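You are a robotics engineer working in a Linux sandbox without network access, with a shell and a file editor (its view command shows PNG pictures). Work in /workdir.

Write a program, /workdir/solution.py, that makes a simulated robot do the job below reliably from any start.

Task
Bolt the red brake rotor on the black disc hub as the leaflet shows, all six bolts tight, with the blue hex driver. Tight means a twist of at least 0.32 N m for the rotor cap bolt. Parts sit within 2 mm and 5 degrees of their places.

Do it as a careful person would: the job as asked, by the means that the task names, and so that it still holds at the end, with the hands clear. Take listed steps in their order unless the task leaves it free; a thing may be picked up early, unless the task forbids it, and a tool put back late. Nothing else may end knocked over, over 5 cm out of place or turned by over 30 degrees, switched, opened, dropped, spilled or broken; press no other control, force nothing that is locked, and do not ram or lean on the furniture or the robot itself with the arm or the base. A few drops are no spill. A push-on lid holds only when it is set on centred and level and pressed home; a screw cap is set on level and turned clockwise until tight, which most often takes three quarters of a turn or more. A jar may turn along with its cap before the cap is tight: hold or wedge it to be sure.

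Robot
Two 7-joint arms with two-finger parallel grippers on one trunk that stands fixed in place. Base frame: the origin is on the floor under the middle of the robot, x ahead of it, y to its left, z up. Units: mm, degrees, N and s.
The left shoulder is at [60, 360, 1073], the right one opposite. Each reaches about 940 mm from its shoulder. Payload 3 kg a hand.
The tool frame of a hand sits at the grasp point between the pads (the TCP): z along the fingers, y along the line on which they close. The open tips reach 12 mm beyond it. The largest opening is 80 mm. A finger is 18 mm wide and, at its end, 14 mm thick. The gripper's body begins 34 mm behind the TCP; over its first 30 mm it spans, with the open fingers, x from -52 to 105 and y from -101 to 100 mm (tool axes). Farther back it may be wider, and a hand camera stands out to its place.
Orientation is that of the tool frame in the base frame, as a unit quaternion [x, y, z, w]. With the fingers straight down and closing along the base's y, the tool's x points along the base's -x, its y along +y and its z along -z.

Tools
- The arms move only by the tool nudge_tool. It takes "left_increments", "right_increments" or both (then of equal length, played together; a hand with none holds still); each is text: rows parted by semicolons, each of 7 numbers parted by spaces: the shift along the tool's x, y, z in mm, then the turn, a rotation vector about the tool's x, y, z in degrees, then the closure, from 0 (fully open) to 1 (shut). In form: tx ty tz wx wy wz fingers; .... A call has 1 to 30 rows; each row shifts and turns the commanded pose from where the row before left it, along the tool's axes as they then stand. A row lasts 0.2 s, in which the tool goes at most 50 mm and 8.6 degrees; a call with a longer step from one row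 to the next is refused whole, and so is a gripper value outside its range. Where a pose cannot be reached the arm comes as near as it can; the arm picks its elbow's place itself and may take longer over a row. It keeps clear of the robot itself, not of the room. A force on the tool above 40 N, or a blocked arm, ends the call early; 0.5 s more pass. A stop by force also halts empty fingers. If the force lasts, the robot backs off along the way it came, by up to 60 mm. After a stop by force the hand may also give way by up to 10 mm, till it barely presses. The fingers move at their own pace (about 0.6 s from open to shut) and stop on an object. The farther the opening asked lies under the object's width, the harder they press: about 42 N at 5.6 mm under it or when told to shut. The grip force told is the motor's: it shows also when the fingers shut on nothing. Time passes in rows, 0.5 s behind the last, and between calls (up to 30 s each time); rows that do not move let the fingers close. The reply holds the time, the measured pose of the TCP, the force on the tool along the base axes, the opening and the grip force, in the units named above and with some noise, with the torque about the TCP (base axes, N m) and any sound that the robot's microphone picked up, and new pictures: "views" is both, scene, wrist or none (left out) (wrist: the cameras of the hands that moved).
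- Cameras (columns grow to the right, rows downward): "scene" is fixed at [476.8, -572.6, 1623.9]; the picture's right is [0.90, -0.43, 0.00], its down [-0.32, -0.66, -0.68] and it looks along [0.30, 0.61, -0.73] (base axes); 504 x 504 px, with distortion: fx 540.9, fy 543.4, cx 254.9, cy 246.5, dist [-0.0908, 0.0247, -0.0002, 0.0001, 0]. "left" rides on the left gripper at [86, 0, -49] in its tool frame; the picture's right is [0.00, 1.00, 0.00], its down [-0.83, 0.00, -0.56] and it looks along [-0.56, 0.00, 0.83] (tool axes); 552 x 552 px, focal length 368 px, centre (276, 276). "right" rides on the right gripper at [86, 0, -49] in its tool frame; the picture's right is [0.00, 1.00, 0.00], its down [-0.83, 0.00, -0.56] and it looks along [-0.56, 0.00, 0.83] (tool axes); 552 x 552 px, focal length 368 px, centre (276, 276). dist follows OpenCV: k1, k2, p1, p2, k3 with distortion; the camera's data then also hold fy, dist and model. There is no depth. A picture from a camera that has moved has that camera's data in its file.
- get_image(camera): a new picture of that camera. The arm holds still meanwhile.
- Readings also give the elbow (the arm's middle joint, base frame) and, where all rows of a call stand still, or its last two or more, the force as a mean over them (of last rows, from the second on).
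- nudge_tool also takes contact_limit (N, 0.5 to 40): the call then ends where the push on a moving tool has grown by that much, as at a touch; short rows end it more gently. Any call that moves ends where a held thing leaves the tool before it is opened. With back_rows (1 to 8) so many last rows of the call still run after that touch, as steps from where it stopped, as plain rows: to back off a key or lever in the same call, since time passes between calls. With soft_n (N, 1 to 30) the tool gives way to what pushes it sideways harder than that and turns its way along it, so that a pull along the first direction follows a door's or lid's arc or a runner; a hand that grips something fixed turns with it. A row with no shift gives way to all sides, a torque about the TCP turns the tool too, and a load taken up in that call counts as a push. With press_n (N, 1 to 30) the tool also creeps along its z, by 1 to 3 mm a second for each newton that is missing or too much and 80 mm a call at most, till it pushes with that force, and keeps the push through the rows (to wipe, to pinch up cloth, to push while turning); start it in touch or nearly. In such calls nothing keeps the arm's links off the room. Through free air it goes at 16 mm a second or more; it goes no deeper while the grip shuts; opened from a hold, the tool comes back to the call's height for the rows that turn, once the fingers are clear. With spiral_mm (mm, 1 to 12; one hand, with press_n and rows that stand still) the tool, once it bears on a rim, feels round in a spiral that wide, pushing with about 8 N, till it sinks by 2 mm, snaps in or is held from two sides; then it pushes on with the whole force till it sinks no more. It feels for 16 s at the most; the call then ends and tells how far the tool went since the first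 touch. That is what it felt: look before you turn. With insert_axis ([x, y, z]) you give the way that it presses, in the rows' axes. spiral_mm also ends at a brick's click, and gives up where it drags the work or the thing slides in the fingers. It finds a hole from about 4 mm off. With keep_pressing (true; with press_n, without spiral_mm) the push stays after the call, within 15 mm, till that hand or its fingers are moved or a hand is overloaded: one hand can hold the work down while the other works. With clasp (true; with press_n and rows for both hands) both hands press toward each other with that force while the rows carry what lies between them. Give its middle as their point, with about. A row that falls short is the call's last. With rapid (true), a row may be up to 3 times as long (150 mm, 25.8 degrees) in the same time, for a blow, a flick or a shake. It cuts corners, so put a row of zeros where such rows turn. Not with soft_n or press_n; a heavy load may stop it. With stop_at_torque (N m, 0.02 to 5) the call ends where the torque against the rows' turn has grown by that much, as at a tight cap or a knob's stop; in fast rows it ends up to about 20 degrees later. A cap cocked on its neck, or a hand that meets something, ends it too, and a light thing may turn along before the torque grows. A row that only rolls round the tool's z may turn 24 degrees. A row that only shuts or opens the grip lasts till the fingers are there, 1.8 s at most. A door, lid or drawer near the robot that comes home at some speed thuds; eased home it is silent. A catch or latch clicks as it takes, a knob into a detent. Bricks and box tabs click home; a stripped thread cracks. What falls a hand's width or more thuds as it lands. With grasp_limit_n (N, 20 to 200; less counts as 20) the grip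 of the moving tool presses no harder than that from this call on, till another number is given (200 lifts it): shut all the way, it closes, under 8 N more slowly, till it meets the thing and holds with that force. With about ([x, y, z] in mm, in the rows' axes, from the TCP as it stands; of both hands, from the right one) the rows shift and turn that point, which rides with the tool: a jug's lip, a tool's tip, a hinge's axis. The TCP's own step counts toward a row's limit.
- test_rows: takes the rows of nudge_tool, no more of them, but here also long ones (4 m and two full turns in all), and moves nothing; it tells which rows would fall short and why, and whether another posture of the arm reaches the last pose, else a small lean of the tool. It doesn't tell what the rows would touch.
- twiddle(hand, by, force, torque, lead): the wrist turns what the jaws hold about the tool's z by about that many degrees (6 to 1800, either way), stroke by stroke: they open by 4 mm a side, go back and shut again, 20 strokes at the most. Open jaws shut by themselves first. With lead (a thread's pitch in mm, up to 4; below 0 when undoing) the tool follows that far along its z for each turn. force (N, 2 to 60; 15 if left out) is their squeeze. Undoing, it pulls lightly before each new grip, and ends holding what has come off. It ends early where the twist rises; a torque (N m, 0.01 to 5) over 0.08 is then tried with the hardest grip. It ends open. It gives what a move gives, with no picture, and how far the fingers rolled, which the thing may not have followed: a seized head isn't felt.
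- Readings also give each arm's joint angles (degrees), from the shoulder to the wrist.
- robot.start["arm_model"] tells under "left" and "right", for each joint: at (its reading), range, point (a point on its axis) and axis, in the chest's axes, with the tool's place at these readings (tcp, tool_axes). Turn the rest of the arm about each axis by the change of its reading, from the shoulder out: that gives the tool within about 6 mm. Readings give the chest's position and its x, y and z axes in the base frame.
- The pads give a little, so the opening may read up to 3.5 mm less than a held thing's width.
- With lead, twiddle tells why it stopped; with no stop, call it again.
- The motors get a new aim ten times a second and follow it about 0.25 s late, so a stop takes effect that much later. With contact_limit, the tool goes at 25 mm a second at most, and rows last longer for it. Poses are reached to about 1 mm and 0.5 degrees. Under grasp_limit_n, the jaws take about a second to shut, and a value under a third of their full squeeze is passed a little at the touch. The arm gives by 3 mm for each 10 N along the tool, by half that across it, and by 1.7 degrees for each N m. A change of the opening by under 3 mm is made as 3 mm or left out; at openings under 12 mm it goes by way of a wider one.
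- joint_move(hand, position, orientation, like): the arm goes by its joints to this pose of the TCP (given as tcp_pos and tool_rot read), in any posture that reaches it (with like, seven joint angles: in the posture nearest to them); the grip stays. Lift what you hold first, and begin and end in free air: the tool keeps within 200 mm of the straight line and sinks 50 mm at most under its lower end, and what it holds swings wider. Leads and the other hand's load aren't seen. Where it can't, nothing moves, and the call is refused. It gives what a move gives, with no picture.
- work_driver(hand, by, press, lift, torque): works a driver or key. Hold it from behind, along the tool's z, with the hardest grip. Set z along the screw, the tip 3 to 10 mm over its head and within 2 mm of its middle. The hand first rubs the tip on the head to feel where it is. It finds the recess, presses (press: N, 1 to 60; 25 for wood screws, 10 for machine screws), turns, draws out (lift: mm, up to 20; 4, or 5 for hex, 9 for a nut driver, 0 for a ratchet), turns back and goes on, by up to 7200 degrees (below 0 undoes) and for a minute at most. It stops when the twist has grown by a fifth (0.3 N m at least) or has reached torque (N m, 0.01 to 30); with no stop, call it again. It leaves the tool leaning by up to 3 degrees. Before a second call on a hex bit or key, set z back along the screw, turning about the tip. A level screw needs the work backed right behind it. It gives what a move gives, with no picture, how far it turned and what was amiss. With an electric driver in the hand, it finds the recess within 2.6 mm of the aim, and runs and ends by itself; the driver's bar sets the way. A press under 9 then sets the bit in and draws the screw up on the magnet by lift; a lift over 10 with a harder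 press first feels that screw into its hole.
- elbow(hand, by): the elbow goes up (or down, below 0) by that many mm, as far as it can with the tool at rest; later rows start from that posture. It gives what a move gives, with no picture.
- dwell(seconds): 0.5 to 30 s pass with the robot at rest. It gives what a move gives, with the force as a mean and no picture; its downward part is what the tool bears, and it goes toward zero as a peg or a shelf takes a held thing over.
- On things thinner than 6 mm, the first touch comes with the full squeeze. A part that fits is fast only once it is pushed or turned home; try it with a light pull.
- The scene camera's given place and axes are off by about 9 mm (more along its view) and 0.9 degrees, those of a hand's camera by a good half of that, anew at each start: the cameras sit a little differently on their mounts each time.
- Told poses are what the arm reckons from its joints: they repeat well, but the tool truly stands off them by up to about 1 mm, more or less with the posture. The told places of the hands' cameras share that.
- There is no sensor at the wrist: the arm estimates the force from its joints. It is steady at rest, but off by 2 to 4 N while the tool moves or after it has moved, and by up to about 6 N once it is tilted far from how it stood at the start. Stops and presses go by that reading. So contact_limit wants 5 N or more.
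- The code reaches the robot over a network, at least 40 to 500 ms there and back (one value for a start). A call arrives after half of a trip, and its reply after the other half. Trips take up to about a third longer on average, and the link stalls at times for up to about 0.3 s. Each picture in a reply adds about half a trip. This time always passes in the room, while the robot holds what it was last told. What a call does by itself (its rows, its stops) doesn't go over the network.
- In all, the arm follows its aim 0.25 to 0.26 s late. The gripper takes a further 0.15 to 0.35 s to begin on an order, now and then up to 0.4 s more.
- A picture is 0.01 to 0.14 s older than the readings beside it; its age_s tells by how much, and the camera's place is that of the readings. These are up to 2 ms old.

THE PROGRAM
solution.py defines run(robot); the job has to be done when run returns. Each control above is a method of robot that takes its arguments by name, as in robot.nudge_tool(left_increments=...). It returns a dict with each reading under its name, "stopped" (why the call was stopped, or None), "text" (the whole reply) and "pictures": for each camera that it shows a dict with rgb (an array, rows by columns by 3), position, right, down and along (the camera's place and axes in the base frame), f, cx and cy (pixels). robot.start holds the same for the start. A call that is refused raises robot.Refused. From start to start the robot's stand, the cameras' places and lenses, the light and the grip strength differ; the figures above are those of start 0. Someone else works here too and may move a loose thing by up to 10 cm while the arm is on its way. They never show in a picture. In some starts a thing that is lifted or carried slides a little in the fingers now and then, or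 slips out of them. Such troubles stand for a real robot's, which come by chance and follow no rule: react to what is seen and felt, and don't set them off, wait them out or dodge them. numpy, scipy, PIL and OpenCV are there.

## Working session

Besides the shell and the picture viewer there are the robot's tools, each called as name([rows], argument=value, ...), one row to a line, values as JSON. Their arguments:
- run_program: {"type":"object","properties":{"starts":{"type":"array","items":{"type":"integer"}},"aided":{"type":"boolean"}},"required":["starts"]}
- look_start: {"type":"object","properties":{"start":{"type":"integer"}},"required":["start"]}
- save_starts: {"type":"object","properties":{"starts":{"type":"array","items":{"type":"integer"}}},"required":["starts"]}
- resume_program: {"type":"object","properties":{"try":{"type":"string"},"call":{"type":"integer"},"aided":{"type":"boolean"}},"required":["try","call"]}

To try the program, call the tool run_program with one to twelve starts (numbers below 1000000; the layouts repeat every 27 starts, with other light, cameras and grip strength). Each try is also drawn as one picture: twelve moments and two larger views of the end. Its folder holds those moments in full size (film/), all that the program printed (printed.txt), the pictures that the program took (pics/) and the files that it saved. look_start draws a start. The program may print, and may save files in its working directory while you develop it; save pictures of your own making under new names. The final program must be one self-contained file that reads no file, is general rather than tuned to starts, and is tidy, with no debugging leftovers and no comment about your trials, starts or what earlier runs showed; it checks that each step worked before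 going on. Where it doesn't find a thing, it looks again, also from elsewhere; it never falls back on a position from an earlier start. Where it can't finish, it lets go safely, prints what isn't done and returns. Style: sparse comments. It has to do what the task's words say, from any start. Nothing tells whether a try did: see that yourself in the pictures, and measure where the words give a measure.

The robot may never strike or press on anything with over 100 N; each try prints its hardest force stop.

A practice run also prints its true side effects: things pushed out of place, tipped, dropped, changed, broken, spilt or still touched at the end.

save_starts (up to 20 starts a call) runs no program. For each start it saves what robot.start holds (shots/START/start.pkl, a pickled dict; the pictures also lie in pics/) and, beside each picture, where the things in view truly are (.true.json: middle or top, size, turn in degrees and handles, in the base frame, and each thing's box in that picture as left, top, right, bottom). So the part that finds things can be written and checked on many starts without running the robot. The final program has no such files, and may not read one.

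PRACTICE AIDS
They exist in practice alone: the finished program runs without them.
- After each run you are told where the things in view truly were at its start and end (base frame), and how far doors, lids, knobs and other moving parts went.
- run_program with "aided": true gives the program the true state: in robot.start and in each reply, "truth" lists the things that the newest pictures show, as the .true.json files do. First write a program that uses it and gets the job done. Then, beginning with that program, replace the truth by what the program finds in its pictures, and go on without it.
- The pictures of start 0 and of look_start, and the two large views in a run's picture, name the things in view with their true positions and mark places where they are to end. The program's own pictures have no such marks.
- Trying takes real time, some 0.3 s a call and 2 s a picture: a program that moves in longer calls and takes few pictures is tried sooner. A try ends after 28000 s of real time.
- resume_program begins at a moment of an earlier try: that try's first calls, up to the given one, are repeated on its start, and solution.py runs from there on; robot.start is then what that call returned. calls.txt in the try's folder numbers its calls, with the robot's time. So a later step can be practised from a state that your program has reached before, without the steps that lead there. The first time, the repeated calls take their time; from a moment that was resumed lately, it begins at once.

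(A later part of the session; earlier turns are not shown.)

View /workdir/v/a.png

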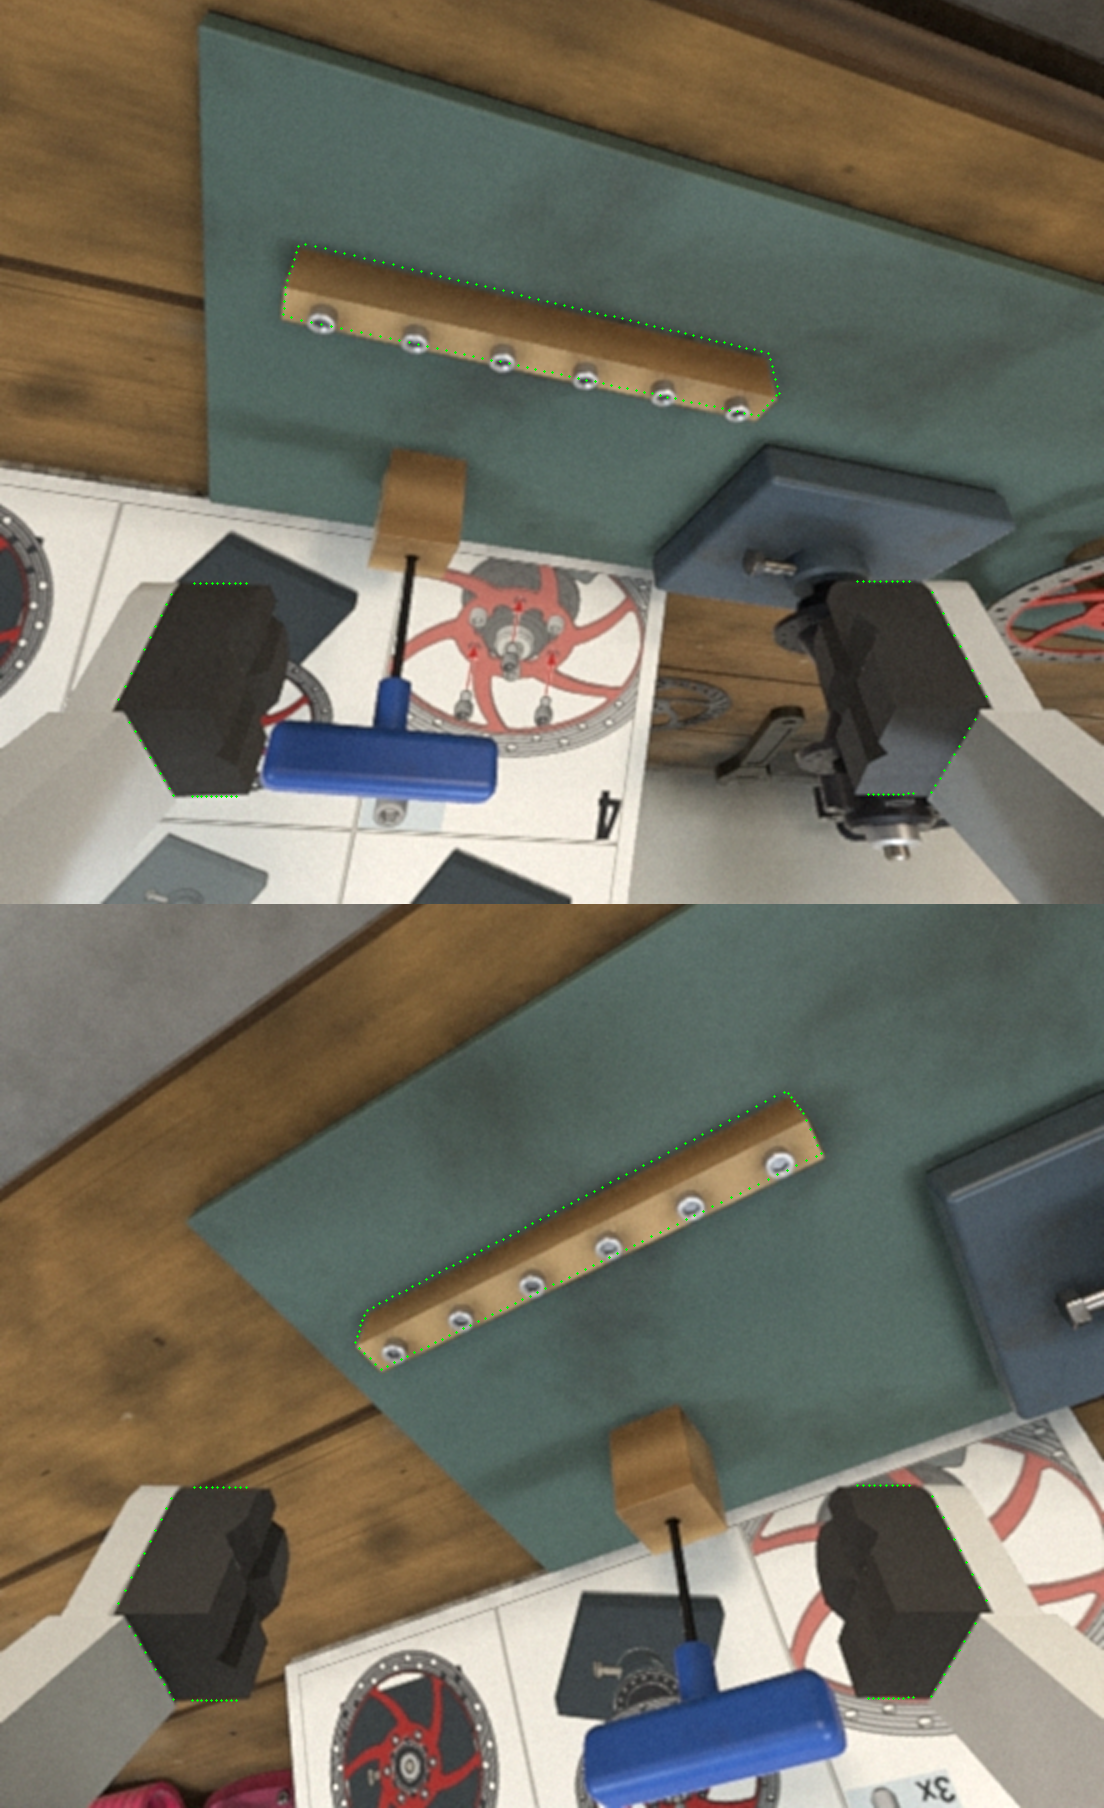

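```bash
cd /workdir && cp -r dev dev_053 && cat build.sh && cat dev/a_head.py && cat dev/b_vis.py
```

```text
#!/bin/bash
# build.sh [final | extra files]
cd /workdir
if [ "$1" = final ]; then cat dev/{a_head,b_vis,c_parts,d_arm,e_job}.py | grep -v '#D$' > solution.py
else cat dev/{a_head,b_vis,c_parts,d_arm,e_job,z_debug}.py "$@" > solution.py; fi
python3 -c "import ast;ast.parse(open('solution.py').read())" && wc -l solution.py
"""Bolts the brake rotor on the disc hub: the left arm sets the rotor, the right arm fits and drives the bolts."""
from itertools import islice, product

import cv2
import numpy as np
from scipy.ndimage import map_coordinates
from scipy.optimize import differential_evolution, least_squares
from scipy.spatial.distance import cdist
from scipy.spatial.transform import Rotation

UP = np.array([0.0, 0.0, 1.0])
DOWN = np.diag([-1.0, 1.0, -1.0])


class Trouble(Exception):
    pass


def vec(x=0.0, y=0.0, z=0.0):
    return np.array([x, y, z], float)


def rot(axis, degrees):
    return Rotation.from_euler(axis, degrees, degrees=True).as_matrix()


def spin(vector):
    return Rotation.from_rotvec(vector, degrees=True).as_matrix()


def polar(radius, degrees, z=0.0):
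    a = np.radians(degrees)
    return np.stack(np.broadcast_arrays(radius * np.cos(a), radius * np.sin(a), z), -1)


def bearing(v):
    return np.degrees(np.arctan2(v[1], v[0]))


def level(v):
    return np.hypot(v[..., 0], v[..., 1])


def wrap(angle, period=360.0):
    return (angle + period / 2) % period - period / 2


def unit(v):
    return v / (np.linalg.norm(v, axis=-1, keepdims=True) + 1e-9)


class Pose:
    def __init__(self, p, R=np.eye(3)):
        self.p, self.R = np.array(p, float), np.array(R, float)

    def __call__(self, points):
        return np.asarray(points, float) @ self.R.T + self.p

    def __matmul__(self, other):
        return Pose(self(other.p), self.R @ other.R)

    def inverse(self):
        return Pose(-self.p @ self.R, self.R.T)

    def moved(self, shift, turn=(0, 0, 0)):
        return Pose(self.p + shift, spin(turn) @ self.R)

    @property
    def yaw(self):
        return bearing(self.R[:, 0])

    @property
    def tilt(self):
        return np.degrees(np.arccos(min(1.0, abs(self.R[2, 2]))))


def upright(p, yaw):
    return Pose(p, rot('z', yaw))


# ---------------------------------------------------------------- pictures

CHANNELS = {'light': (.33, .34, .33), 'dark': (-.33, -.34, -.33), 'red': (1, -.7, -.3), 'blue': (-.7, -.3, 1),
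            'wood': (1, -.3, -.7), 'cool': (0, .5, .5), 'crimson': (1, -1.5, .5)}
CAMERA = Pose([86, 0, -48.9], Rotation.from_matrix([[0, -.8271, -.5621], [1, 0, 0], [0, -.5621, .8271]]).as_matrix())


class View:
    """A hand camera's picture. mount, the camera's offset from its nominal place, is shared by its pictures."""

    def __init__(self, picture, tcp, mount, opening):
        axes = np.array([picture['right'], picture['down'], picture['along']]).T
        self.tool = Pose(tcp, Rotation.from_matrix(axes).as_matrix() @ CAMERA.R.T)
        self.nominal = self.tool @ CAMERA
        self.rgb = picture['rgb'].astype(np.float32)
        self.f, self.centre = picture['f'], np.array([picture['cx'], picture['cy']]) - 0.5
        self.mount, self.opening = mount, opening
        self.cache = {'all': np.ones(self.rgb.shape[:2], np.float32)}
        self.hide_fingers()

    def hide_fingers(self):
        self.cache['free'] = self.cache['all'].copy()
        for side in (1, -1):
            for ys, zs in (((-.5, 15), (-5, 12)), ((8, 30), (-34, -4))):
                self.hide(self.tool(box((-9.5, 9.5), side * (self.opening / 2 + np.array(ys)), zs)))

    def hide(self, solid):
        cv2.fillConvexPoly(self.cache['free'], cv2.convexHull(self.project(solid).astype(np.int32)), 0)

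    def camera(self, mount=None):
        mount = self.mount if mount is None else mount
        return self.nominal @ Pose(mount[:3], spin(mount[3:]))

    def project(self, points, mount=None):
        q = self.camera(mount).inverse()(points)
        return q[..., :2] / np.maximum(q[..., 2:], 1.0) * self.f + self.centre

    def channel(self, name):
        if name not in self.cache:
            if name in CHANNELS:
                image = cv2.GaussianBlur(self.rgb @ np.float32(CHANNELS[name]), (0, 0), 0.7)
            elif name == 'black':
                light = self.channel('light')
                image = np.clip(2.6 - 3 * light / np.median(light), 0, 1)
            elif name == 'log':
                image = np.log(self.channel('light') + 8)
            elif name == 'streak':
                image = cv2.morphologyEx(self.channel('log'), cv2.MORPH_BLACKHAT, np.ones((13, 13)))
            elif name == 'colour':
                image = np.log(cv2.GaussianBlur(self.rgb, (0, 0), 0.7) + 15)
            elif name == 'glint':
                steel = self.channel('colour').min(2)
                bars = (np.uint8(stencil([(oblong(12.5, 0.5), 1)], 12, 1, yaw) > 0.5) for yaw in range(0, 180, 15))
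                broad = np.max([cv2.morphologyEx(steel, cv2.MORPH_OPEN, bar) for bar in bars], 0)
                image = cv2.GaussianBlur(np.clip(steel - broad - 0.1, 0, 0.5), (0, 0), 3) * self.channel('free')
            elif name == 'gloom':
                image = -60 * self.channel('log')
            else:
                image = self.channel(name[:-4]) / (self.channel('light') + 15)
            self.cache[name] = image
        return self.cache[name]

    def sample(self, name, uv):
        return map_coordinates(self.channel(name), [uv[..., 1], uv[..., 0]], order=1)

    def plan(self, name, centre, half, step):
        """The level plane through centre as seen from above (rows along y), and where the picture covers it."""
        axis = np.arange(-half, half + step / 2, step)
        grid = np.dstack([*np.meshgrid(axis, axis), np.zeros((len(axis),) * 2)]) + centre
        uv = self.project(grid).astype(np.float32)
        image, free = (cv2.remap(self.channel(n), uv[..., 0], uv[..., 1], cv2.INTER_LINEAR) for n in (name, 'free'))
        return image, free > 0.99


class Edge:
    """A closed flat outline, counterclockwise round where the channel is high, on a wall that deep."""

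    def __init__(self, points, channel, wall=0.0, step=4.0):
        ring = np.vstack([points, points[:1]])
        s = np.r_[0, np.cumsum(np.linalg.norm(np.diff(ring, axis=0), axis=1))]
        at = np.linspace(0, s[-1], max(6, int(s[-1] / step)), endpoint=False) + 0.3

        def on_ring(d):
            return np.stack([np.interp(d, s, ring[:, i], period=s[-1]) for i in range(3)], -1)

        self.points, self.tangents = on_ring(at), unit(on_ring(at + step / 4) - on_ring(at - step / 4))
        self.channel, self.wall = channel, wall

    def samples(self, camera):
        outward = np.cross(self.tangents, UP)
        sight = self.points - camera.p
        shows_wall = np.sum(outward * sight, 1) < 0
        normals = unit(np.cross(sight, self.tangents))
        return self.points - np.outer(shows_wall, UP) * self.wall, normals


class Solid:
    """A convex body on which the channel is high; it is seen by its silhouette."""

    def __init__(self, points, channel, step=4.0):
        self.points, self.channel, self.step = np.reshape(points, (-1, 3)), channel, step

    def samples(self, camera):
        q = camera.inverse()(self.points)
        hull = cv2.convexHull(np.float32(q[:, :2] / np.maximum(q[:, 2:], 1.0)), returnPoints=False).ravel()
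        ring = self.points[np.r_[hull, hull[0]]]
        s = np.r_[0, np.cumsum(np.linalg.norm(np.diff(ring, axis=0), axis=1))]
        at = np.arange(self.step / 2, s[-1], self.step)
        points = np.stack([np.interp(at, s, ring[:, i]) for i in range(3)], -1)
        tangents = np.diff(ring, axis=0)[np.searchsorted(s, at) - 1]
        return points, unit(np.cross(tangents, points - camera.p))


class Line:
    """A straight edge; the channel falls toward outward."""

    def __init__(self, start, end, outward, channel, n=10):
        self.points, self.outward, self.channel = np.linspace(start, end, n), outward, channel

    def samples(self, camera):
        normals = unit(np.cross(self.points - camera.p, self.points[-1] - self.points[0]))
        return self.points, normals * np.sign(normals @ self.outward)[:, None]


def circle(radius, centre=(0, 0, 0), n=24):
    return polar(radius, np.arange(n) * 360 / n) + centre


def cylinder(radius, low, high, centre=(0, 0, 0)):
    return np.vstack([circle(radius, vec(z=z) + centre) for z in (low, high)])


def oblong(x, y):
    return np.array([[-x, -y, 0], [x, -y, 0], [x, y, 0], [-x, y, 0]], float)


def box(xs, ys, zs):
    return np.array([[x, y, z] for x in xs for y in ys for z in zs], float)


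def find_edges(view, model, pose, reach, within='free'):
    """Model points in view, their normals in the picture, and the best edge within reach pixels of each."""
    camera = pose.inverse() @ view.camera()
    offsets = np.arange(-reach - 1.5, reach + 1.6, 0.5)
    found = []
    for channel in sorted({piece.channel for piece in model}):
        points, normals = map(np.vstack, zip(*(piece.samples(camera) for piece in model if piece.channel == channel)))
        uv = view.project(pose(points))
        normals = unit((normals @ camera.R)[:, :2])
        line = uv[:, None] + offsets[:, None] * normals[:, None]
        seen = view.sample(within, line[:, [0, -1]]).min(1) > 0.99
        points, normals, uv, line = points[seen], normals[seen], uv[seen], line[seen]
        profile = view.sample(channel, line)
        fall, inner = profile[:, :-4] - profile[:, 4:], offsets[2:-2]
        peaks = (fall[:, 1:-1] >= fall[:, :-2]) & (fall[:, 1:-1] > fall[:, 2:])
        best = np.argmax(peaks * fall[:, 1:-1] * np.exp(-0.5 * (inner[1:-1] / reach) ** 2), 1) + 1
        row = np.arange(len(best))
        a, b, c = fall[row, best - 1], fall[row, best], fall[row, best + 1]
        offset = inner[best] + 0.25 * (a - c) / np.minimum(a - 2 * b + c, -1e-6)
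        weight = peaks[row, best - 1] * np.clip((b - 2) / (4 + 0.1 * view.sample('light', uv)), 0, 1)
        found.append(np.c_[points, normals, uv + np.clip(offset, -reach, reach)[:, None] * normals, weight])
    return np.vstack(found)


LEVEL, FLAT, FREE = (0, 1, 2, 5), (0, 1, 5), (0, 1, 2, 3, 4, 5)


def pad_outline(opening):
    edges = [((8.7, 9.55, -3), (8.7, 9.5, 9.5), (0, 1, 0)), ((-7.5, 8, -4.75), (7.5, 8, -4.75), (0, 1, 0)),
             ((8.7, 7.5, 11.06), (8.7, 1.5, 11.06), (0, 0, 1)), ((-8.7, 1.5, -4.3), (-8.7, 6.5, -4.3), (-1, 0, 0))]
    return [Line(*((np.add(p, vec(y=opening / 2)) * side) for p in (a, b)), np.multiply(out, side), 'dark')
            for side in ([1, 1, 1], [1, -1, 1]) for a, b, out in edges]


def softened(miss, scale):
    return np.sign(miss) * scale * np.sqrt(np.log1p((miss / scale) ** 2))


def misses(view, pose, edges, mount=None):
    return np.sum((view.project(pose(edges[:, :3]), mount) - edges[:, 5:7]) * edges[:, 3:5], 1)


def match(model, views, pose):
    """The share of the outline that lies on edges, in the picture where it is least."""
    found = [(v, find_edges(v, model, pose, 2)) for v in views]
    return min(np.sum((abs(misses(v, pose, e)) < 1) & (e[:, 7] > 0.25)) / max(len(e), 10) for v, e in found)


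def fit(model, views, pose, free=LEVEL, reaches=(6, 4, 2.5, 2), calibrate=False):
    """Refines the free parts of a pose and, on request, the camera's mount."""
    mount, n = views[0].mount, len(free)

    def changed(x):
        step = np.zeros(6)
        step[list(free)] = x[:n]
        return pose.moved(step[:3], step[3:])

    def cost(x):
        at, trial = changed(x), mount + x[n:] if calibrate else None
        miss = np.concatenate([misses(v, fixed or at, e, trial) for v, fixed, e in found])
        prior = trial / np.repeat([5, .5 if model else .01], 3) if calibrate else []
        return np.r_[softened(miss, reach / 4) * np.sqrt(weights), prior, x[:n] * 0.02]

    for reach in reaches:
        found = [(v, None, find_edges(v, model, pose, reach)) for v in views if model]
        if calibrate:
            found += [(v, v.tool, find_edges(v, pad_outline(v.opening), v.tool, reach, 'all')) for v in views]
        weights = np.concatenate([e[:, 7] for _, _, e in found])
        if weights.sum() < 4:
            break
        x = least_squares(cost, np.zeros(n + 6 * calibrate), x_scale='jac', max_nfev=15).x
        pose = changed(x)
        if calibrate:
            mount += x[n:]
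    return pose


def seat_camera(views):
    """Finds the camera's place on its mount from the finger pads, which stay put while the background changes."""
    view = views[0]
    points, normals = map(np.vstack, zip(*(line.samples(CAMERA) for line in pad_outline(view.opening))))
    across = 3 * unit((normals @ CAMERA.R)[:, :2])
    shifts = box(*[np.arange(-18, 18.5)] * 2, np.arange(-22, 22.5))
    q = CAMERA.inverse()(points) - shifts[:, None]
    uv = np.float32(q[..., :2] / q[..., 2:] * view.f + view.centre)
    step = np.mean([v.sample('log', uv + across) - v.sample('log', uv - across) for v in views], 0)
    step = np.clip(step, -.2, 1) * (abs(uv - view.centre).max(2) < view.centre[0] - 4)
    step = step.reshape(len(shifts), 8, -1).mean(2)
    view.mount[:] = *shifts[np.argmax(step[:, [0, 1, 4, 5]].min(1) + 2 * step.mean(1))], 0, 0, 0
    fit([], views, view.tool, (), calibrate=True)
    for v in views:
        v.hide_fingers()


def stencil(polygons, half, step, yaw):
    """A plan-view template from (outline, value) pairs."""
    fine, size = step / 4, int(half / step) * 2 + 1
    image = np.zeros((size * 4,) * 2, np.float32)
    for outline, value in polygons:
        pixels = (outline @ rot('z', yaw).T)[:, :2] / fine + size * 2 - 0.5
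        cv2.fillPoly(image, [np.round(pixels).astype(np.int32)], value)
    return cv2.resize(image, (size, size), interpolation=cv2.INTER_AREA)


def correlate(image, template):
    return cv2.filter2D(np.float32(image), -1, np.float32(template), borderType=cv2.BORDER_CONSTANT)


def peak(score, centre, step):
    row, column = np.unravel_index(np.argmax(score), score.shape)
    return score[row, column], centre + vec(column - score.shape[1] // 2, row - score.shape[0] // 2) * step


def densest(views, mark, size, centre, half):
    """The point of a box round which all the pictures show most of a mark: a channel and its least value."""
    grid = centre + box(*(np.arange(-h, h + 1, 8) for h in half))
    score = 1.0
    for view in views:
        blur = size * view.f / np.linalg.norm(view.camera().p - centre)
        view.cache['density'] = cv2.GaussianBlur(np.float32(view.channel(mark[0]) > mark[1]), (0, 0), blur)
        score = score * (view.sample('density', view.project(grid)) + 0.01)
    return Pose(grid[np.argmax(score)]) if score.max() > 0.05 ** len(views) else None


def evolve(cost, bounds, rounds, seed=0):
    return differential_evolution(cost, bounds, maxiter=rounds, popsize=rounds, tol=0, recombination=0.9, seed=seed,
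                                  polish=False, updating='deferred', vectorized=True)


def hunt(views, sketch, centre, half, tilt, yaw):
    """The pose, however tilted, that lays a sketch's points on their marks, or beside them where it says so."""
    maps = []
    for view in views:
        for points, (channel, least), on in sketch:
            marked = view.channel(channel) > least
            image = np.sqrt(cv2.distanceTransform(np.uint8(~marked), cv2.DIST_L2, 3)) if on else 3 * marked
            maps.append((view, points, np.float32(np.where(view.channel('free'), image, 1))))

    def turns(x):
        return spin(x[:, 3:] * [1, 1, 0]) @ spin(x[:, 3:] * [0, 0, 1])

    def cost(x):
        R, total = turns(x.T).transpose(0, 2, 1), 0
        for view, points, image in maps:
            uv = np.float32(view.project(points @ R + x.T[:, None, :3] + centre))
            total += cv2.remap(image, uv[..., 0], uv[..., 1], cv2.INTER_LINEAR, borderValue=3).mean(1)
        return total

    bounds = [(-b, b) for b in (half, half, half, tilt, tilt, yaw)]
    x = min((evolve(cost, bounds, 70, seed) for seed in range(2)), key=lambda result: result.fun).x
    return Pose(centre + x[:3], turns(x[None])[0])
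```

```bash
cd /workdir && cat dev/c_parts.py
```

```text
# ---------------------------------------------------------------- the parts

HOLE_RADIUS = 22.0
HOLES = -3.0 + 60 * np.arange(6)

# Rotor: the origin is the middle of its top face. A window is given by radius and the angles of its two sides.
WINDOW = np.array([[29.5, -15, 14], [31, -19.2, 19.6], [34, -18.7, 23.7], [36, -17.8, 25.9], [39, -16.1, 29.5],
                   [42, -14.5, 32.5], [45, -12.7, 35.7], [48, -11.1, 38.4], [51, -9.2, 41.3], [54, -7.5, 43.9],
                   [57, -5.6, 46.6], [60, -3.9, 48.8], [62, -2.5, 48.6], [63, 0, 46]])
WINDOWS = [np.vstack([polar(WINDOW[:, 0], WINDOW[:, 2]), polar(63, np.arange(42, 0, -4)),
                      polar(WINDOW[::-1, 0], WINDOW[::-1, 1]), polar(29.5, np.arange(-10, 14, 5))]) @ rot('z', a)
           for a in range(0, 360, 60)]
ROTOR = ([Edge(w, 'red', wall=2) for w in WINDOWS]
         + [Edge(circle(65.2, n=90), 'red'), Edge(circle(79.7, n=90), 'light', wall=0.8)]
         + [Edge(circle(2.4, polar(69 if k % 2 else 74.5, 10 * k, -0.3)), 'dark', step=2.5) for k in range(36)])
SPOKES, PANES = (np.vstack([polar(rows[:, 0], rows[:, 1:].mean(1) + a) for a in range(first, 360, 60)])
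                 for rows, first in ((WINDOW[1:-2:2], 30), (WINDOW[3:-3:2], 0)))
RED = 'crimsonness', 0.65
ROTOR_SKETCH = [(np.vstack([SPOKES, circle(25, n=12), circle(64, n=18)]), RED, True),
                (np.vstack([PANES, circle(8, n=6), circle(72, n=18)]), RED, False)]
PEG_HEIGHT = 30.0

# Hub: the origin is on its axis, level with the tops of the six bosses.
HUB_HEIGHT, UNDER_FLANGE = 121.0, -21.6
CAP = [Solid(cylinder(9.45, 4.8, 9.8), 'light', 2)]
FLANGES = [Solid(cylinder(29, z, z + 3.3), 'dark') for z in (UNDER_FLANGE, -71.5)]
HUB_BODY = CAP + FLANGES
HUB_HOLES = [Edge(circle(2.3, polar(HOLE_RADIUS, a)), 'dark', step=1.5) for a in HOLES]


def find_hub(view, centre, half, z):
    step, score = 2.0, 0
    for height, outer, inner, weight in ((-19, 27, 0, 1), (-70, 27, 0, 1), (9, 7, 0, -.7), (0, 21, 14, .7),
                                         (-19, 42, 34, -1), (-70, 42, 34, -1)):
        image = np.multiply(*view.plan('black', vec(centre[0], centre[1], z + height), half + 44, step))
        ring = stencil([(circle(outer), 1), (circle(inner), 0)], outer + 2, step, 0)
        score = score + weight * correlate(image, ring / ring.sum())
    score, p = peak(score, vec(centre[0], centre[1], z), step)
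    return Pose(p) if score > 1.0 else None


def fit_hub(views, guess):
    body = fit(HUB_BODY, views, guess, (0, 1, 2), (9, 6, 4, 2.5))

    def hole_contrast(yaw):
        holes = body.p + polar(HOLE_RADIUS, HOLES + yaw)[:, None]
        return sum(np.median(v.sample('log', v.project(holes + circle(3.5, n=12))), 1).sum()
                   - v.sample('log', v.project(holes + circle(1, n=6))).mean(1).sum() for v in views)

    yaw = max(np.arange(-30, 30), key=hole_contrast)
    return fit(HUB_BODY + HUB_HOLES, views, upright(body.p, yaw), reaches=(3, 2, 2))


# Rack: the origin is the middle of its top face; it runs along its y.
RACK_HEIGHT = 18.0
SLOTS = [vec(y=y) for y in range(70, -71, -28)]
RACK = [Solid(box((-7.1, 7.1), (-81.8, 81.8), (-RACK_HEIGHT, 0)), 'wood', 3)]


def head_at(top):
    return Edge(circle(4.0, top - UP * 0.7), 'cool', step=1.2)


# Bolt: the origin is the middle of the head's top.
HEAD_HEIGHT, BOLT_LENGTH = 5.0, 13.0
HEAD = [head_at(vec())]
RECESS = [Edge(circle(2.2, vec(z=-0.3)), 'dark', step=0.8)]
SHANK = [Solid(cylinder(2.35, 1.25 - BOLT_LENGTH, -6), 'cool', 0.5)]
# A loose bolt's rims and sides as points and tangents, about its middle, with y toward the camera.
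RIMS = (3.95, 6.3, 15), (2.2, 6.5, 30), (3.95, 1.5, 15), (2.1, -6.4, 30)
BOLT_OUTLINE = np.array([(polar(r, a, z), polar(1, a + 90)) for r, z, step in RIMS for a in np.arange(7.5, 360, step)]
                        + [(vec(side * (4 if z > 1.5 else 2.35), 0, z), UP) for side in (1, -1) for z in np.arange(-5.3, 6)])


def fit_loose_bolt(views, middle):
    """Gives a score and the bolt's pose. Steel mirrors its surroundings, so any change across the outline counts."""
    points, tangents = BOLT_OUTLINE[:, 0], BOLT_OUTLINE[:, 1]

    def cost(x):
        centres, axes, score = middle + x[:3].T, polar(np.sin(x[3]), x[4], np.cos(x[3])), 0
        for view in views:
            eye = unit(view.camera().p - middle)
            side = unit(np.cross(eye, axes))
            R = np.stack([side, np.cross(axes, side), axes], 1)
            uv, onward = (view.project(q @ R + centres[:, None]) for q in (points, points + tangents))
            across, eye = unit(onward - uv)[..., ::-1] * [1, -1], (R @ eye)[:, None]
            a, b = (cv2.remap(view.channel('colour'), np.float32(uv + k * across), None, cv2.INTER_LINEAR) for k in (1, -1))
            rays = (points + step * eye for step in (0.5, 2, 4, 7))
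            hidden = np.any([(abs(q[..., 2]) < 6.5) & (level(q) < np.where(q[..., 2] > 1.5, 3.9, 2.05)) for q in rays], 0)
            change = np.minimum(2 * np.linalg.norm(a - b, axis=2), 1) - 0.45
            score += np.sum(change * ~hidden * np.linalg.norm(np.cross(tangents, eye), axis=2), 1) / len(views)
        return -score

    rests = (0, 1), (70, 80), (70, 80), (40, 90), (90, 140), (179, 180)
    found = min((evolve(cost, [(-5, 5)] * 3 + [np.radians(tilts), (0, 360)], 32, seed) for seed, tilts in enumerate(rests)),
                key=lambda result: result.fun)
    R = rot('z', found.x[4]) @ rot('y', np.degrees(found.x[3]))
    return -found.fun, Pose(middle + found.x[:3], R) @ Pose(UP * BOLT_LENGTH / 2)


def find_rack(view, centre, half, board):
    middle, step, found = vec(centre[0], centre[1], board + RACK_HEIGHT / 2), 2.0, []
    image, covered = view.plan('woodness', middle, half + 108, step)
    wood = np.clip(5 * image - 0.5, 0, 1) * covered
    for yaw in range(-45, 46, 3):
        t = stencil([(oblong(32, 102), -1), (oblong(8, 82), 1)], 108, step, yaw)
        found.append((*peak(correlate(wood, t / np.where(t > 0, t[t > 0].sum(), -t[t < 0].sum())), middle, step), yaw))
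    score, p, yaw = max(found, key=lambda f: f[0])
    return upright(p + UP * RACK_HEIGHT / 2, yaw) if score > 0.55 else None


# Driver: the origin is the middle of the handle, which runs along its x. Block: the origin is the mouth of its hole.
def rounded_box(x, y, z, r):
    ball = np.vstack([circle(r * np.cos(a), vec(z=r * np.sin(a)), 16) for a in np.radians(np.arange(-90, 91, 22.5))])
    return box((r - x, x - r), (r - y, y - r), (r - z, z - r))[:, None] + ball


TIP = vec(z=-113.7)
HANDLE = [Solid(rounded_box(38.7, 8.25, 9.35, 4.5), 'blue', 1.5)]
SHAFT = [Solid(cylinder(1.65, 0, 35), 'gloom', 1), Line((-1.75, -0.7, 0), (-1.75, 0.7, 0), (-1, 0, 0), 'gloom', 30)]
DRIVER = HANDLE + [Solid(cylinder(5, -26.5, -12), 'blue', 2), Solid(cylinder(2.1, TIP[2], -34), 'gloom', 2)]
BLUE = 'blueness', 0.45
DRIVER_SKETCH = [(box((-36, -18, 0, 18, 36), (-6, 6), (-7, 7)), BLUE, True), (box([0], [0], range(-24, -9, 3)), BLUE, True),
                 (box([0], [0], range(-110, -36, 4)), ('streak', 0.4), True)]
BLOCK_HEIGHT = 39.5
BLOCK = [Solid(box((-15.9, 15.9), (-15.9, 15.9), (-BLOCK_HEIGHT, 0)), 'wood', 3)]


def shaft_end(view, handle):
    """Follows the dark shaft outward; gives how far its end lies off the model's tip, along the handle."""
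    along = np.arange(25, -35, -0.25)
    light = view.sample('log', view.project(handle(TIP + np.outer(along, vec(1)))))
    return along[np.argmax(light > np.median(light[:40]) + 0.5)] + 1.75
```

```bash
cd /workdir && cat dev/d_arm.py
```

```text
# ---------------------------------------------------------------- the arms

REACH, ROLLS = 709.0, (-112, 195)
FINGERTIP, PAD_HEEL = 12.0, vec(-9, 0, -4.75)
GRIP_WIDTHS = {'rotor': (14.8, 19.8), 'bolt': (4.3, 9.3), 'driver': (14.5, 19.5), 'fallen part': (0.6, 14)}
# Boxes in the tool frame: the palm, the block on its back, the camera, the wrist and its knob.
HAND = [((-22, 22), (-104, 104), (-112, -34)), ((-52, 0), (-18, 18), (-85, -38)), ((0, 105), (-15, 15), (-104, -38)),
        ((-44, 44), (-44, 44), (-400, -100)), ((-75, -20), (-75, -20), (-150, -105))]
CORNERS = np.vstack([box(xs, ys, zs[1:]) for xs, ys, zs in HAND])


def hand_pose(p, yaw, pitch=0.0):
    """Fingers down. At yaw 0 the camera is on the robot's side; a pitch swings the fingers away from the camera."""
    return Pose(p, rot('z', yaw) @ rot('y', -pitch) @ DOWN)


def gap(boxes, points):
    return min(np.linalg.norm(points - np.clip(points, *np.transpose(b)), axis=1).min(initial=999) for b in boxes)


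def swept(boxes):
    """The room that these boxes of the tool take on their way in along the fingers."""
    return [(xs, ys, (-400, zs[1])) for xs, ys, zs in boxes]


def fingers(opening):
    return [((-9.2, 9.2), sorted(side * (opening / 2 + np.array(ys))), (-34, front)) for side in (1, -1)
            for ys, front in (((0, 14.5), FINGERTIP), ((8, 30), -4))]


def hand_clearance(tool, points):
    return gap(swept(HAND), tool.inverse()(points))


def finger_clearance(tool, opening, points):
    return gap(swept(fingers(opening)), tool.inverse()(points))


def lowest_fingertip(tool, opening):
    return tool(box((-9, 9), (-opening / 2 - 14, opening / 2 + 14), [FINGERTIP]))[:, 2].min()


class Arm:
    def __init__(self, robot, side):
        self.robot, self.side, self.hand = robot, side, 1 if side == 'right' else -1
        self.shoulder = robot.start['chest position'] + vec(60, -360 * self.hand)
        self.closure, self.opening, self.floor, self.holds, self.mount = 0.0, 80.0, 988.0, None, np.zeros(6)
        self.load = vec()
        self.read(robot.start)
        self.aim = self.source = self.pose

    def read(self, reply):
        names = 'tcp_pos', 'tool_rot', 'gripper_width', 'ft_force', 'torque'
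        p, quaternion, self.width, self.force, torque = (reply[f'{self.side}_{name}'] for name in names)
        self.pose = Pose(p, Rotation.from_quat(quaternion).as_matrix())
        self.twist = -self.pose.R[:, 2] @ torque

    def spare(self, pose):
        """How much farther the arm could stretch at this pose."""
        x, y, z = pose.inverse()(self.shoulder) + vec(z=207)
        return REACH - np.hypot(z, np.hypot(x, y) - 88)

    def split(self, pose):
        """Place, lean (a rotation vector) and yaw, the yaw unwound to the wrist's range."""
        lean = unit(np.cross(pose.R[:, 2], UP)) * pose.tilt
        azimuth = bearing(pose.p - self.shoulder)
        roll = self.hand * (bearing(spin(-lean) @ -pose.R[:, 0]) - azimuth)
        return np.r_[pose.p, lean, azimuth + self.hand * (wrap(roll - 45) + 45)]

    def can_roll(self, pose):
        return ROLLS[0] <= self.hand * (self.split(pose)[6] - bearing(pose.p - self.shoulder)) <= ROLLS[1]

    def reaches(self, pose):
        return self.spare(pose) >= 0 and self.can_roll(pose)

    def yaw_at(self, place, roll):
        return bearing(place - self.shoulder) + self.hand * roll

    def leaned(self, pose, pivot):
        """The pose, swung about the pivot toward the shoulder until the arm reaches it."""
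        axis = unit(np.cross(UP, self.shoulder - pivot))
        for angle in np.arange(0, 45, 0.25):
            swung = Pose(pivot, spin(axis * angle)) @ pose.moved(-pivot)
            if self.spare(swung) >= 0:
                return swung
        raise Trouble(f'out of the {self.side} arm\'s reach')

    def increments(self, rows):
        return {f'{self.side}_increments': '; '.join(' '.join(f'{v:.4f}' for v in (*row, self.closure)) for row in rows)}

    def send(self, rows, **options):
        """Runs the rows; tells whether one of the stops that were asked for ended them."""
        reply = self.robot.nudge_tool(**self.increments(rows), **options)
        self.read(reply)
        stop = reply['stopped']
        if stop or 'out of reach' in reply['text']:
            self.aim = self.pose
        if self.holds and (np.clip(self.width, *GRIP_WIDTHS[self.holds]) != self.width or 'left the tool' in (stop or '')):
            lost, self.holds = self.holds, None
            raise Trouble(f'the {lost} is not in the fingers')
        if stop and 'asked' not in stop and 'left the tool' not in stop and 'contact_limit' not in options:
            raise Trouble(f'the {self.side} hand was {stop}')
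        return bool(stop)

    def path(self, goals, mm, degrees):
        """Poses in small steps from the aim through the goals, and the rows that lead to them."""
        poses, start = [self.aim], self.split(self.aim)
        for end in map(self.split, goals):
            step = end - start
            n = int(np.ceil(max(np.linalg.norm(step[:3]) / mm, np.linalg.norm(step[3:]) / degrees) - 1e-3))
            poses += [Pose(s[:3], spin(s[3:6]) @ rot('z', s[6]) @ DOWN) for s in np.linspace(start, end, n + 1)[1:]]
            start = end
        steps = [a.inverse() @ b for a, b in zip(poses, poses[1:])]
        return poses, [[*step.p, *Rotation.from_matrix(step.R).as_rotvec(degrees=True)] for step in steps]

    def go(self, *goals, mm=45.0, degrees=8.0, hold=0, **options):
        poses, rows = self.path(goals, mm, degrees)
        rows += [[0] * 6] * hold
        for first in range(0, len(rows), 30):
            self.aim = poses[min(first + 30, len(poses) - 1)]
            if self.send(rows[first:first + 30], **options):
                return True
        return False

    def raised(self, pose):
        """The pose drawn back along the fingers, or lifted if they lie flat, until hand and load clear everything."""
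        hanging = np.vstack([CORNERS, vec(z=FINGERTIP), self.load if self.holds else vec()])
        back = -pose.R[:, 2] if pose.tilt < 45 else UP
        return self.leaned(pose.moved(back / back[2] * max(0, self.floor - pose(hanging)[:, 2].min())), pose.p)

    def travel(self, goal, **options):
        self.go(self.raised(self.aim), self.raised(goal), goal, **options)

    def manages(self, *goals):
        """Asks the robot whether the arm can travel to these poses in turn."""
        stations = [pose for goal in goals for pose in (self.raised(goal), goal, self.raised(goal))]
        _, rows = self.path([self.raised(self.aim), *stations[:-1]], 150, 35)
        return len(rows) <= 30 and self.robot.test_rows(**self.increments(rows))['text'].startswith('every row')

    def correct(self):
        """Takes half of the measured miss into the aim; the other half is the joints' friction."""
        turn = Rotation.from_matrix(self.pose.R @ self.aim.R.T).as_rotvec(degrees=True)
        self.aim = self.aim.moved((self.pose.p - self.aim.p) / 2, turn / 2)

    def settle(self, goal):
        for _ in range(3):
            self.go(goal, mm=4, hold=2)
            if level(self.pose.p - goal.p) < 0.4:
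                break
            self.correct()

    def roll(self, angle, pivot, step, before=(), after=0, **options):
        """Turns about the tool's z through a point of the tool, clockwise as seen from above."""
        n = int(np.ceil(abs(angle) / min(step, max(8, 100 / (level(pivot) + 0.1)))))
        self.aim = self.aim @ Pose(pivot + vec(z=sum(before)), rot('z', angle)) @ Pose(-pivot)
        rows = [[0, 0, z, 0, 0, 0] for z in before] + [[0, 0, 0, 0, 0, angle / n]] * n + [[0] * 6] * after
        return self.send(rows, about=pivot.round(2).tolist(), **options)

    def touch(self, goal, mm=1.0, limit=5, slack=2):
        """Goes toward the goal until something is in the way; tells whether something is."""
        way = unit(goal.p - self.aim.p)
        for _ in range(3):
            before = self.pose.p
            if not self.go(goal, mm=mm, contact_limit=limit) or (self.pose.p - before) @ way < 1:
                break
        return (goal.p - self.pose.p) @ way > slack

    def open(self, width):
        self.closure, self.opening, self.holds = 1 - width / 80, width, None
        self.go(hold=1)

    def shut(self, name, points):
        self.closure = 1.0
        self.go(hold=1)
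        self.holds, self.source, self.load = name, self.pose, self.pose.inverse()(points)
        self.go(hold=1)

    def let_go(self):
        """Sets what the hand holds down where it was taken, and opens."""
        if self.holds:
            self.travel(self.leaned(self.source.moved(UP * 60), self.source.p), mm=25, hold=2)
            self.touch(self.source.moved(-UP), 2, 7)
        self.open(self.opening)

    def look(self):
        view = View(self.robot.get_image(camera=self.side)['pictures'][self.side], self.pose.p, self.mount, self.width)
        self.pose = view.tool
        self.correct()
        return view

    def vantage(self, target, distance, roll=0.0, pitch=0.0):
        R = hand_pose(target, self.yaw_at(target, roll), pitch).R
        return self.leaned(Pose(target - R @ CAMERA(vec(z=distance)), R), target)

    def look_at(self, *aim):
        self.travel(self.vantage(*aim), hold=2)
        return self.look()

    def look_round(self, target, distance, turns):
        views = [self.look_at(target, distance, *turn) for turn in turns]
        if not self.mount.any():
            seat_camera(views)
        return views

    def park(self):
        self.travel(hand_pose(vec(400, -400 * self.hand, 1150), 0))
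```

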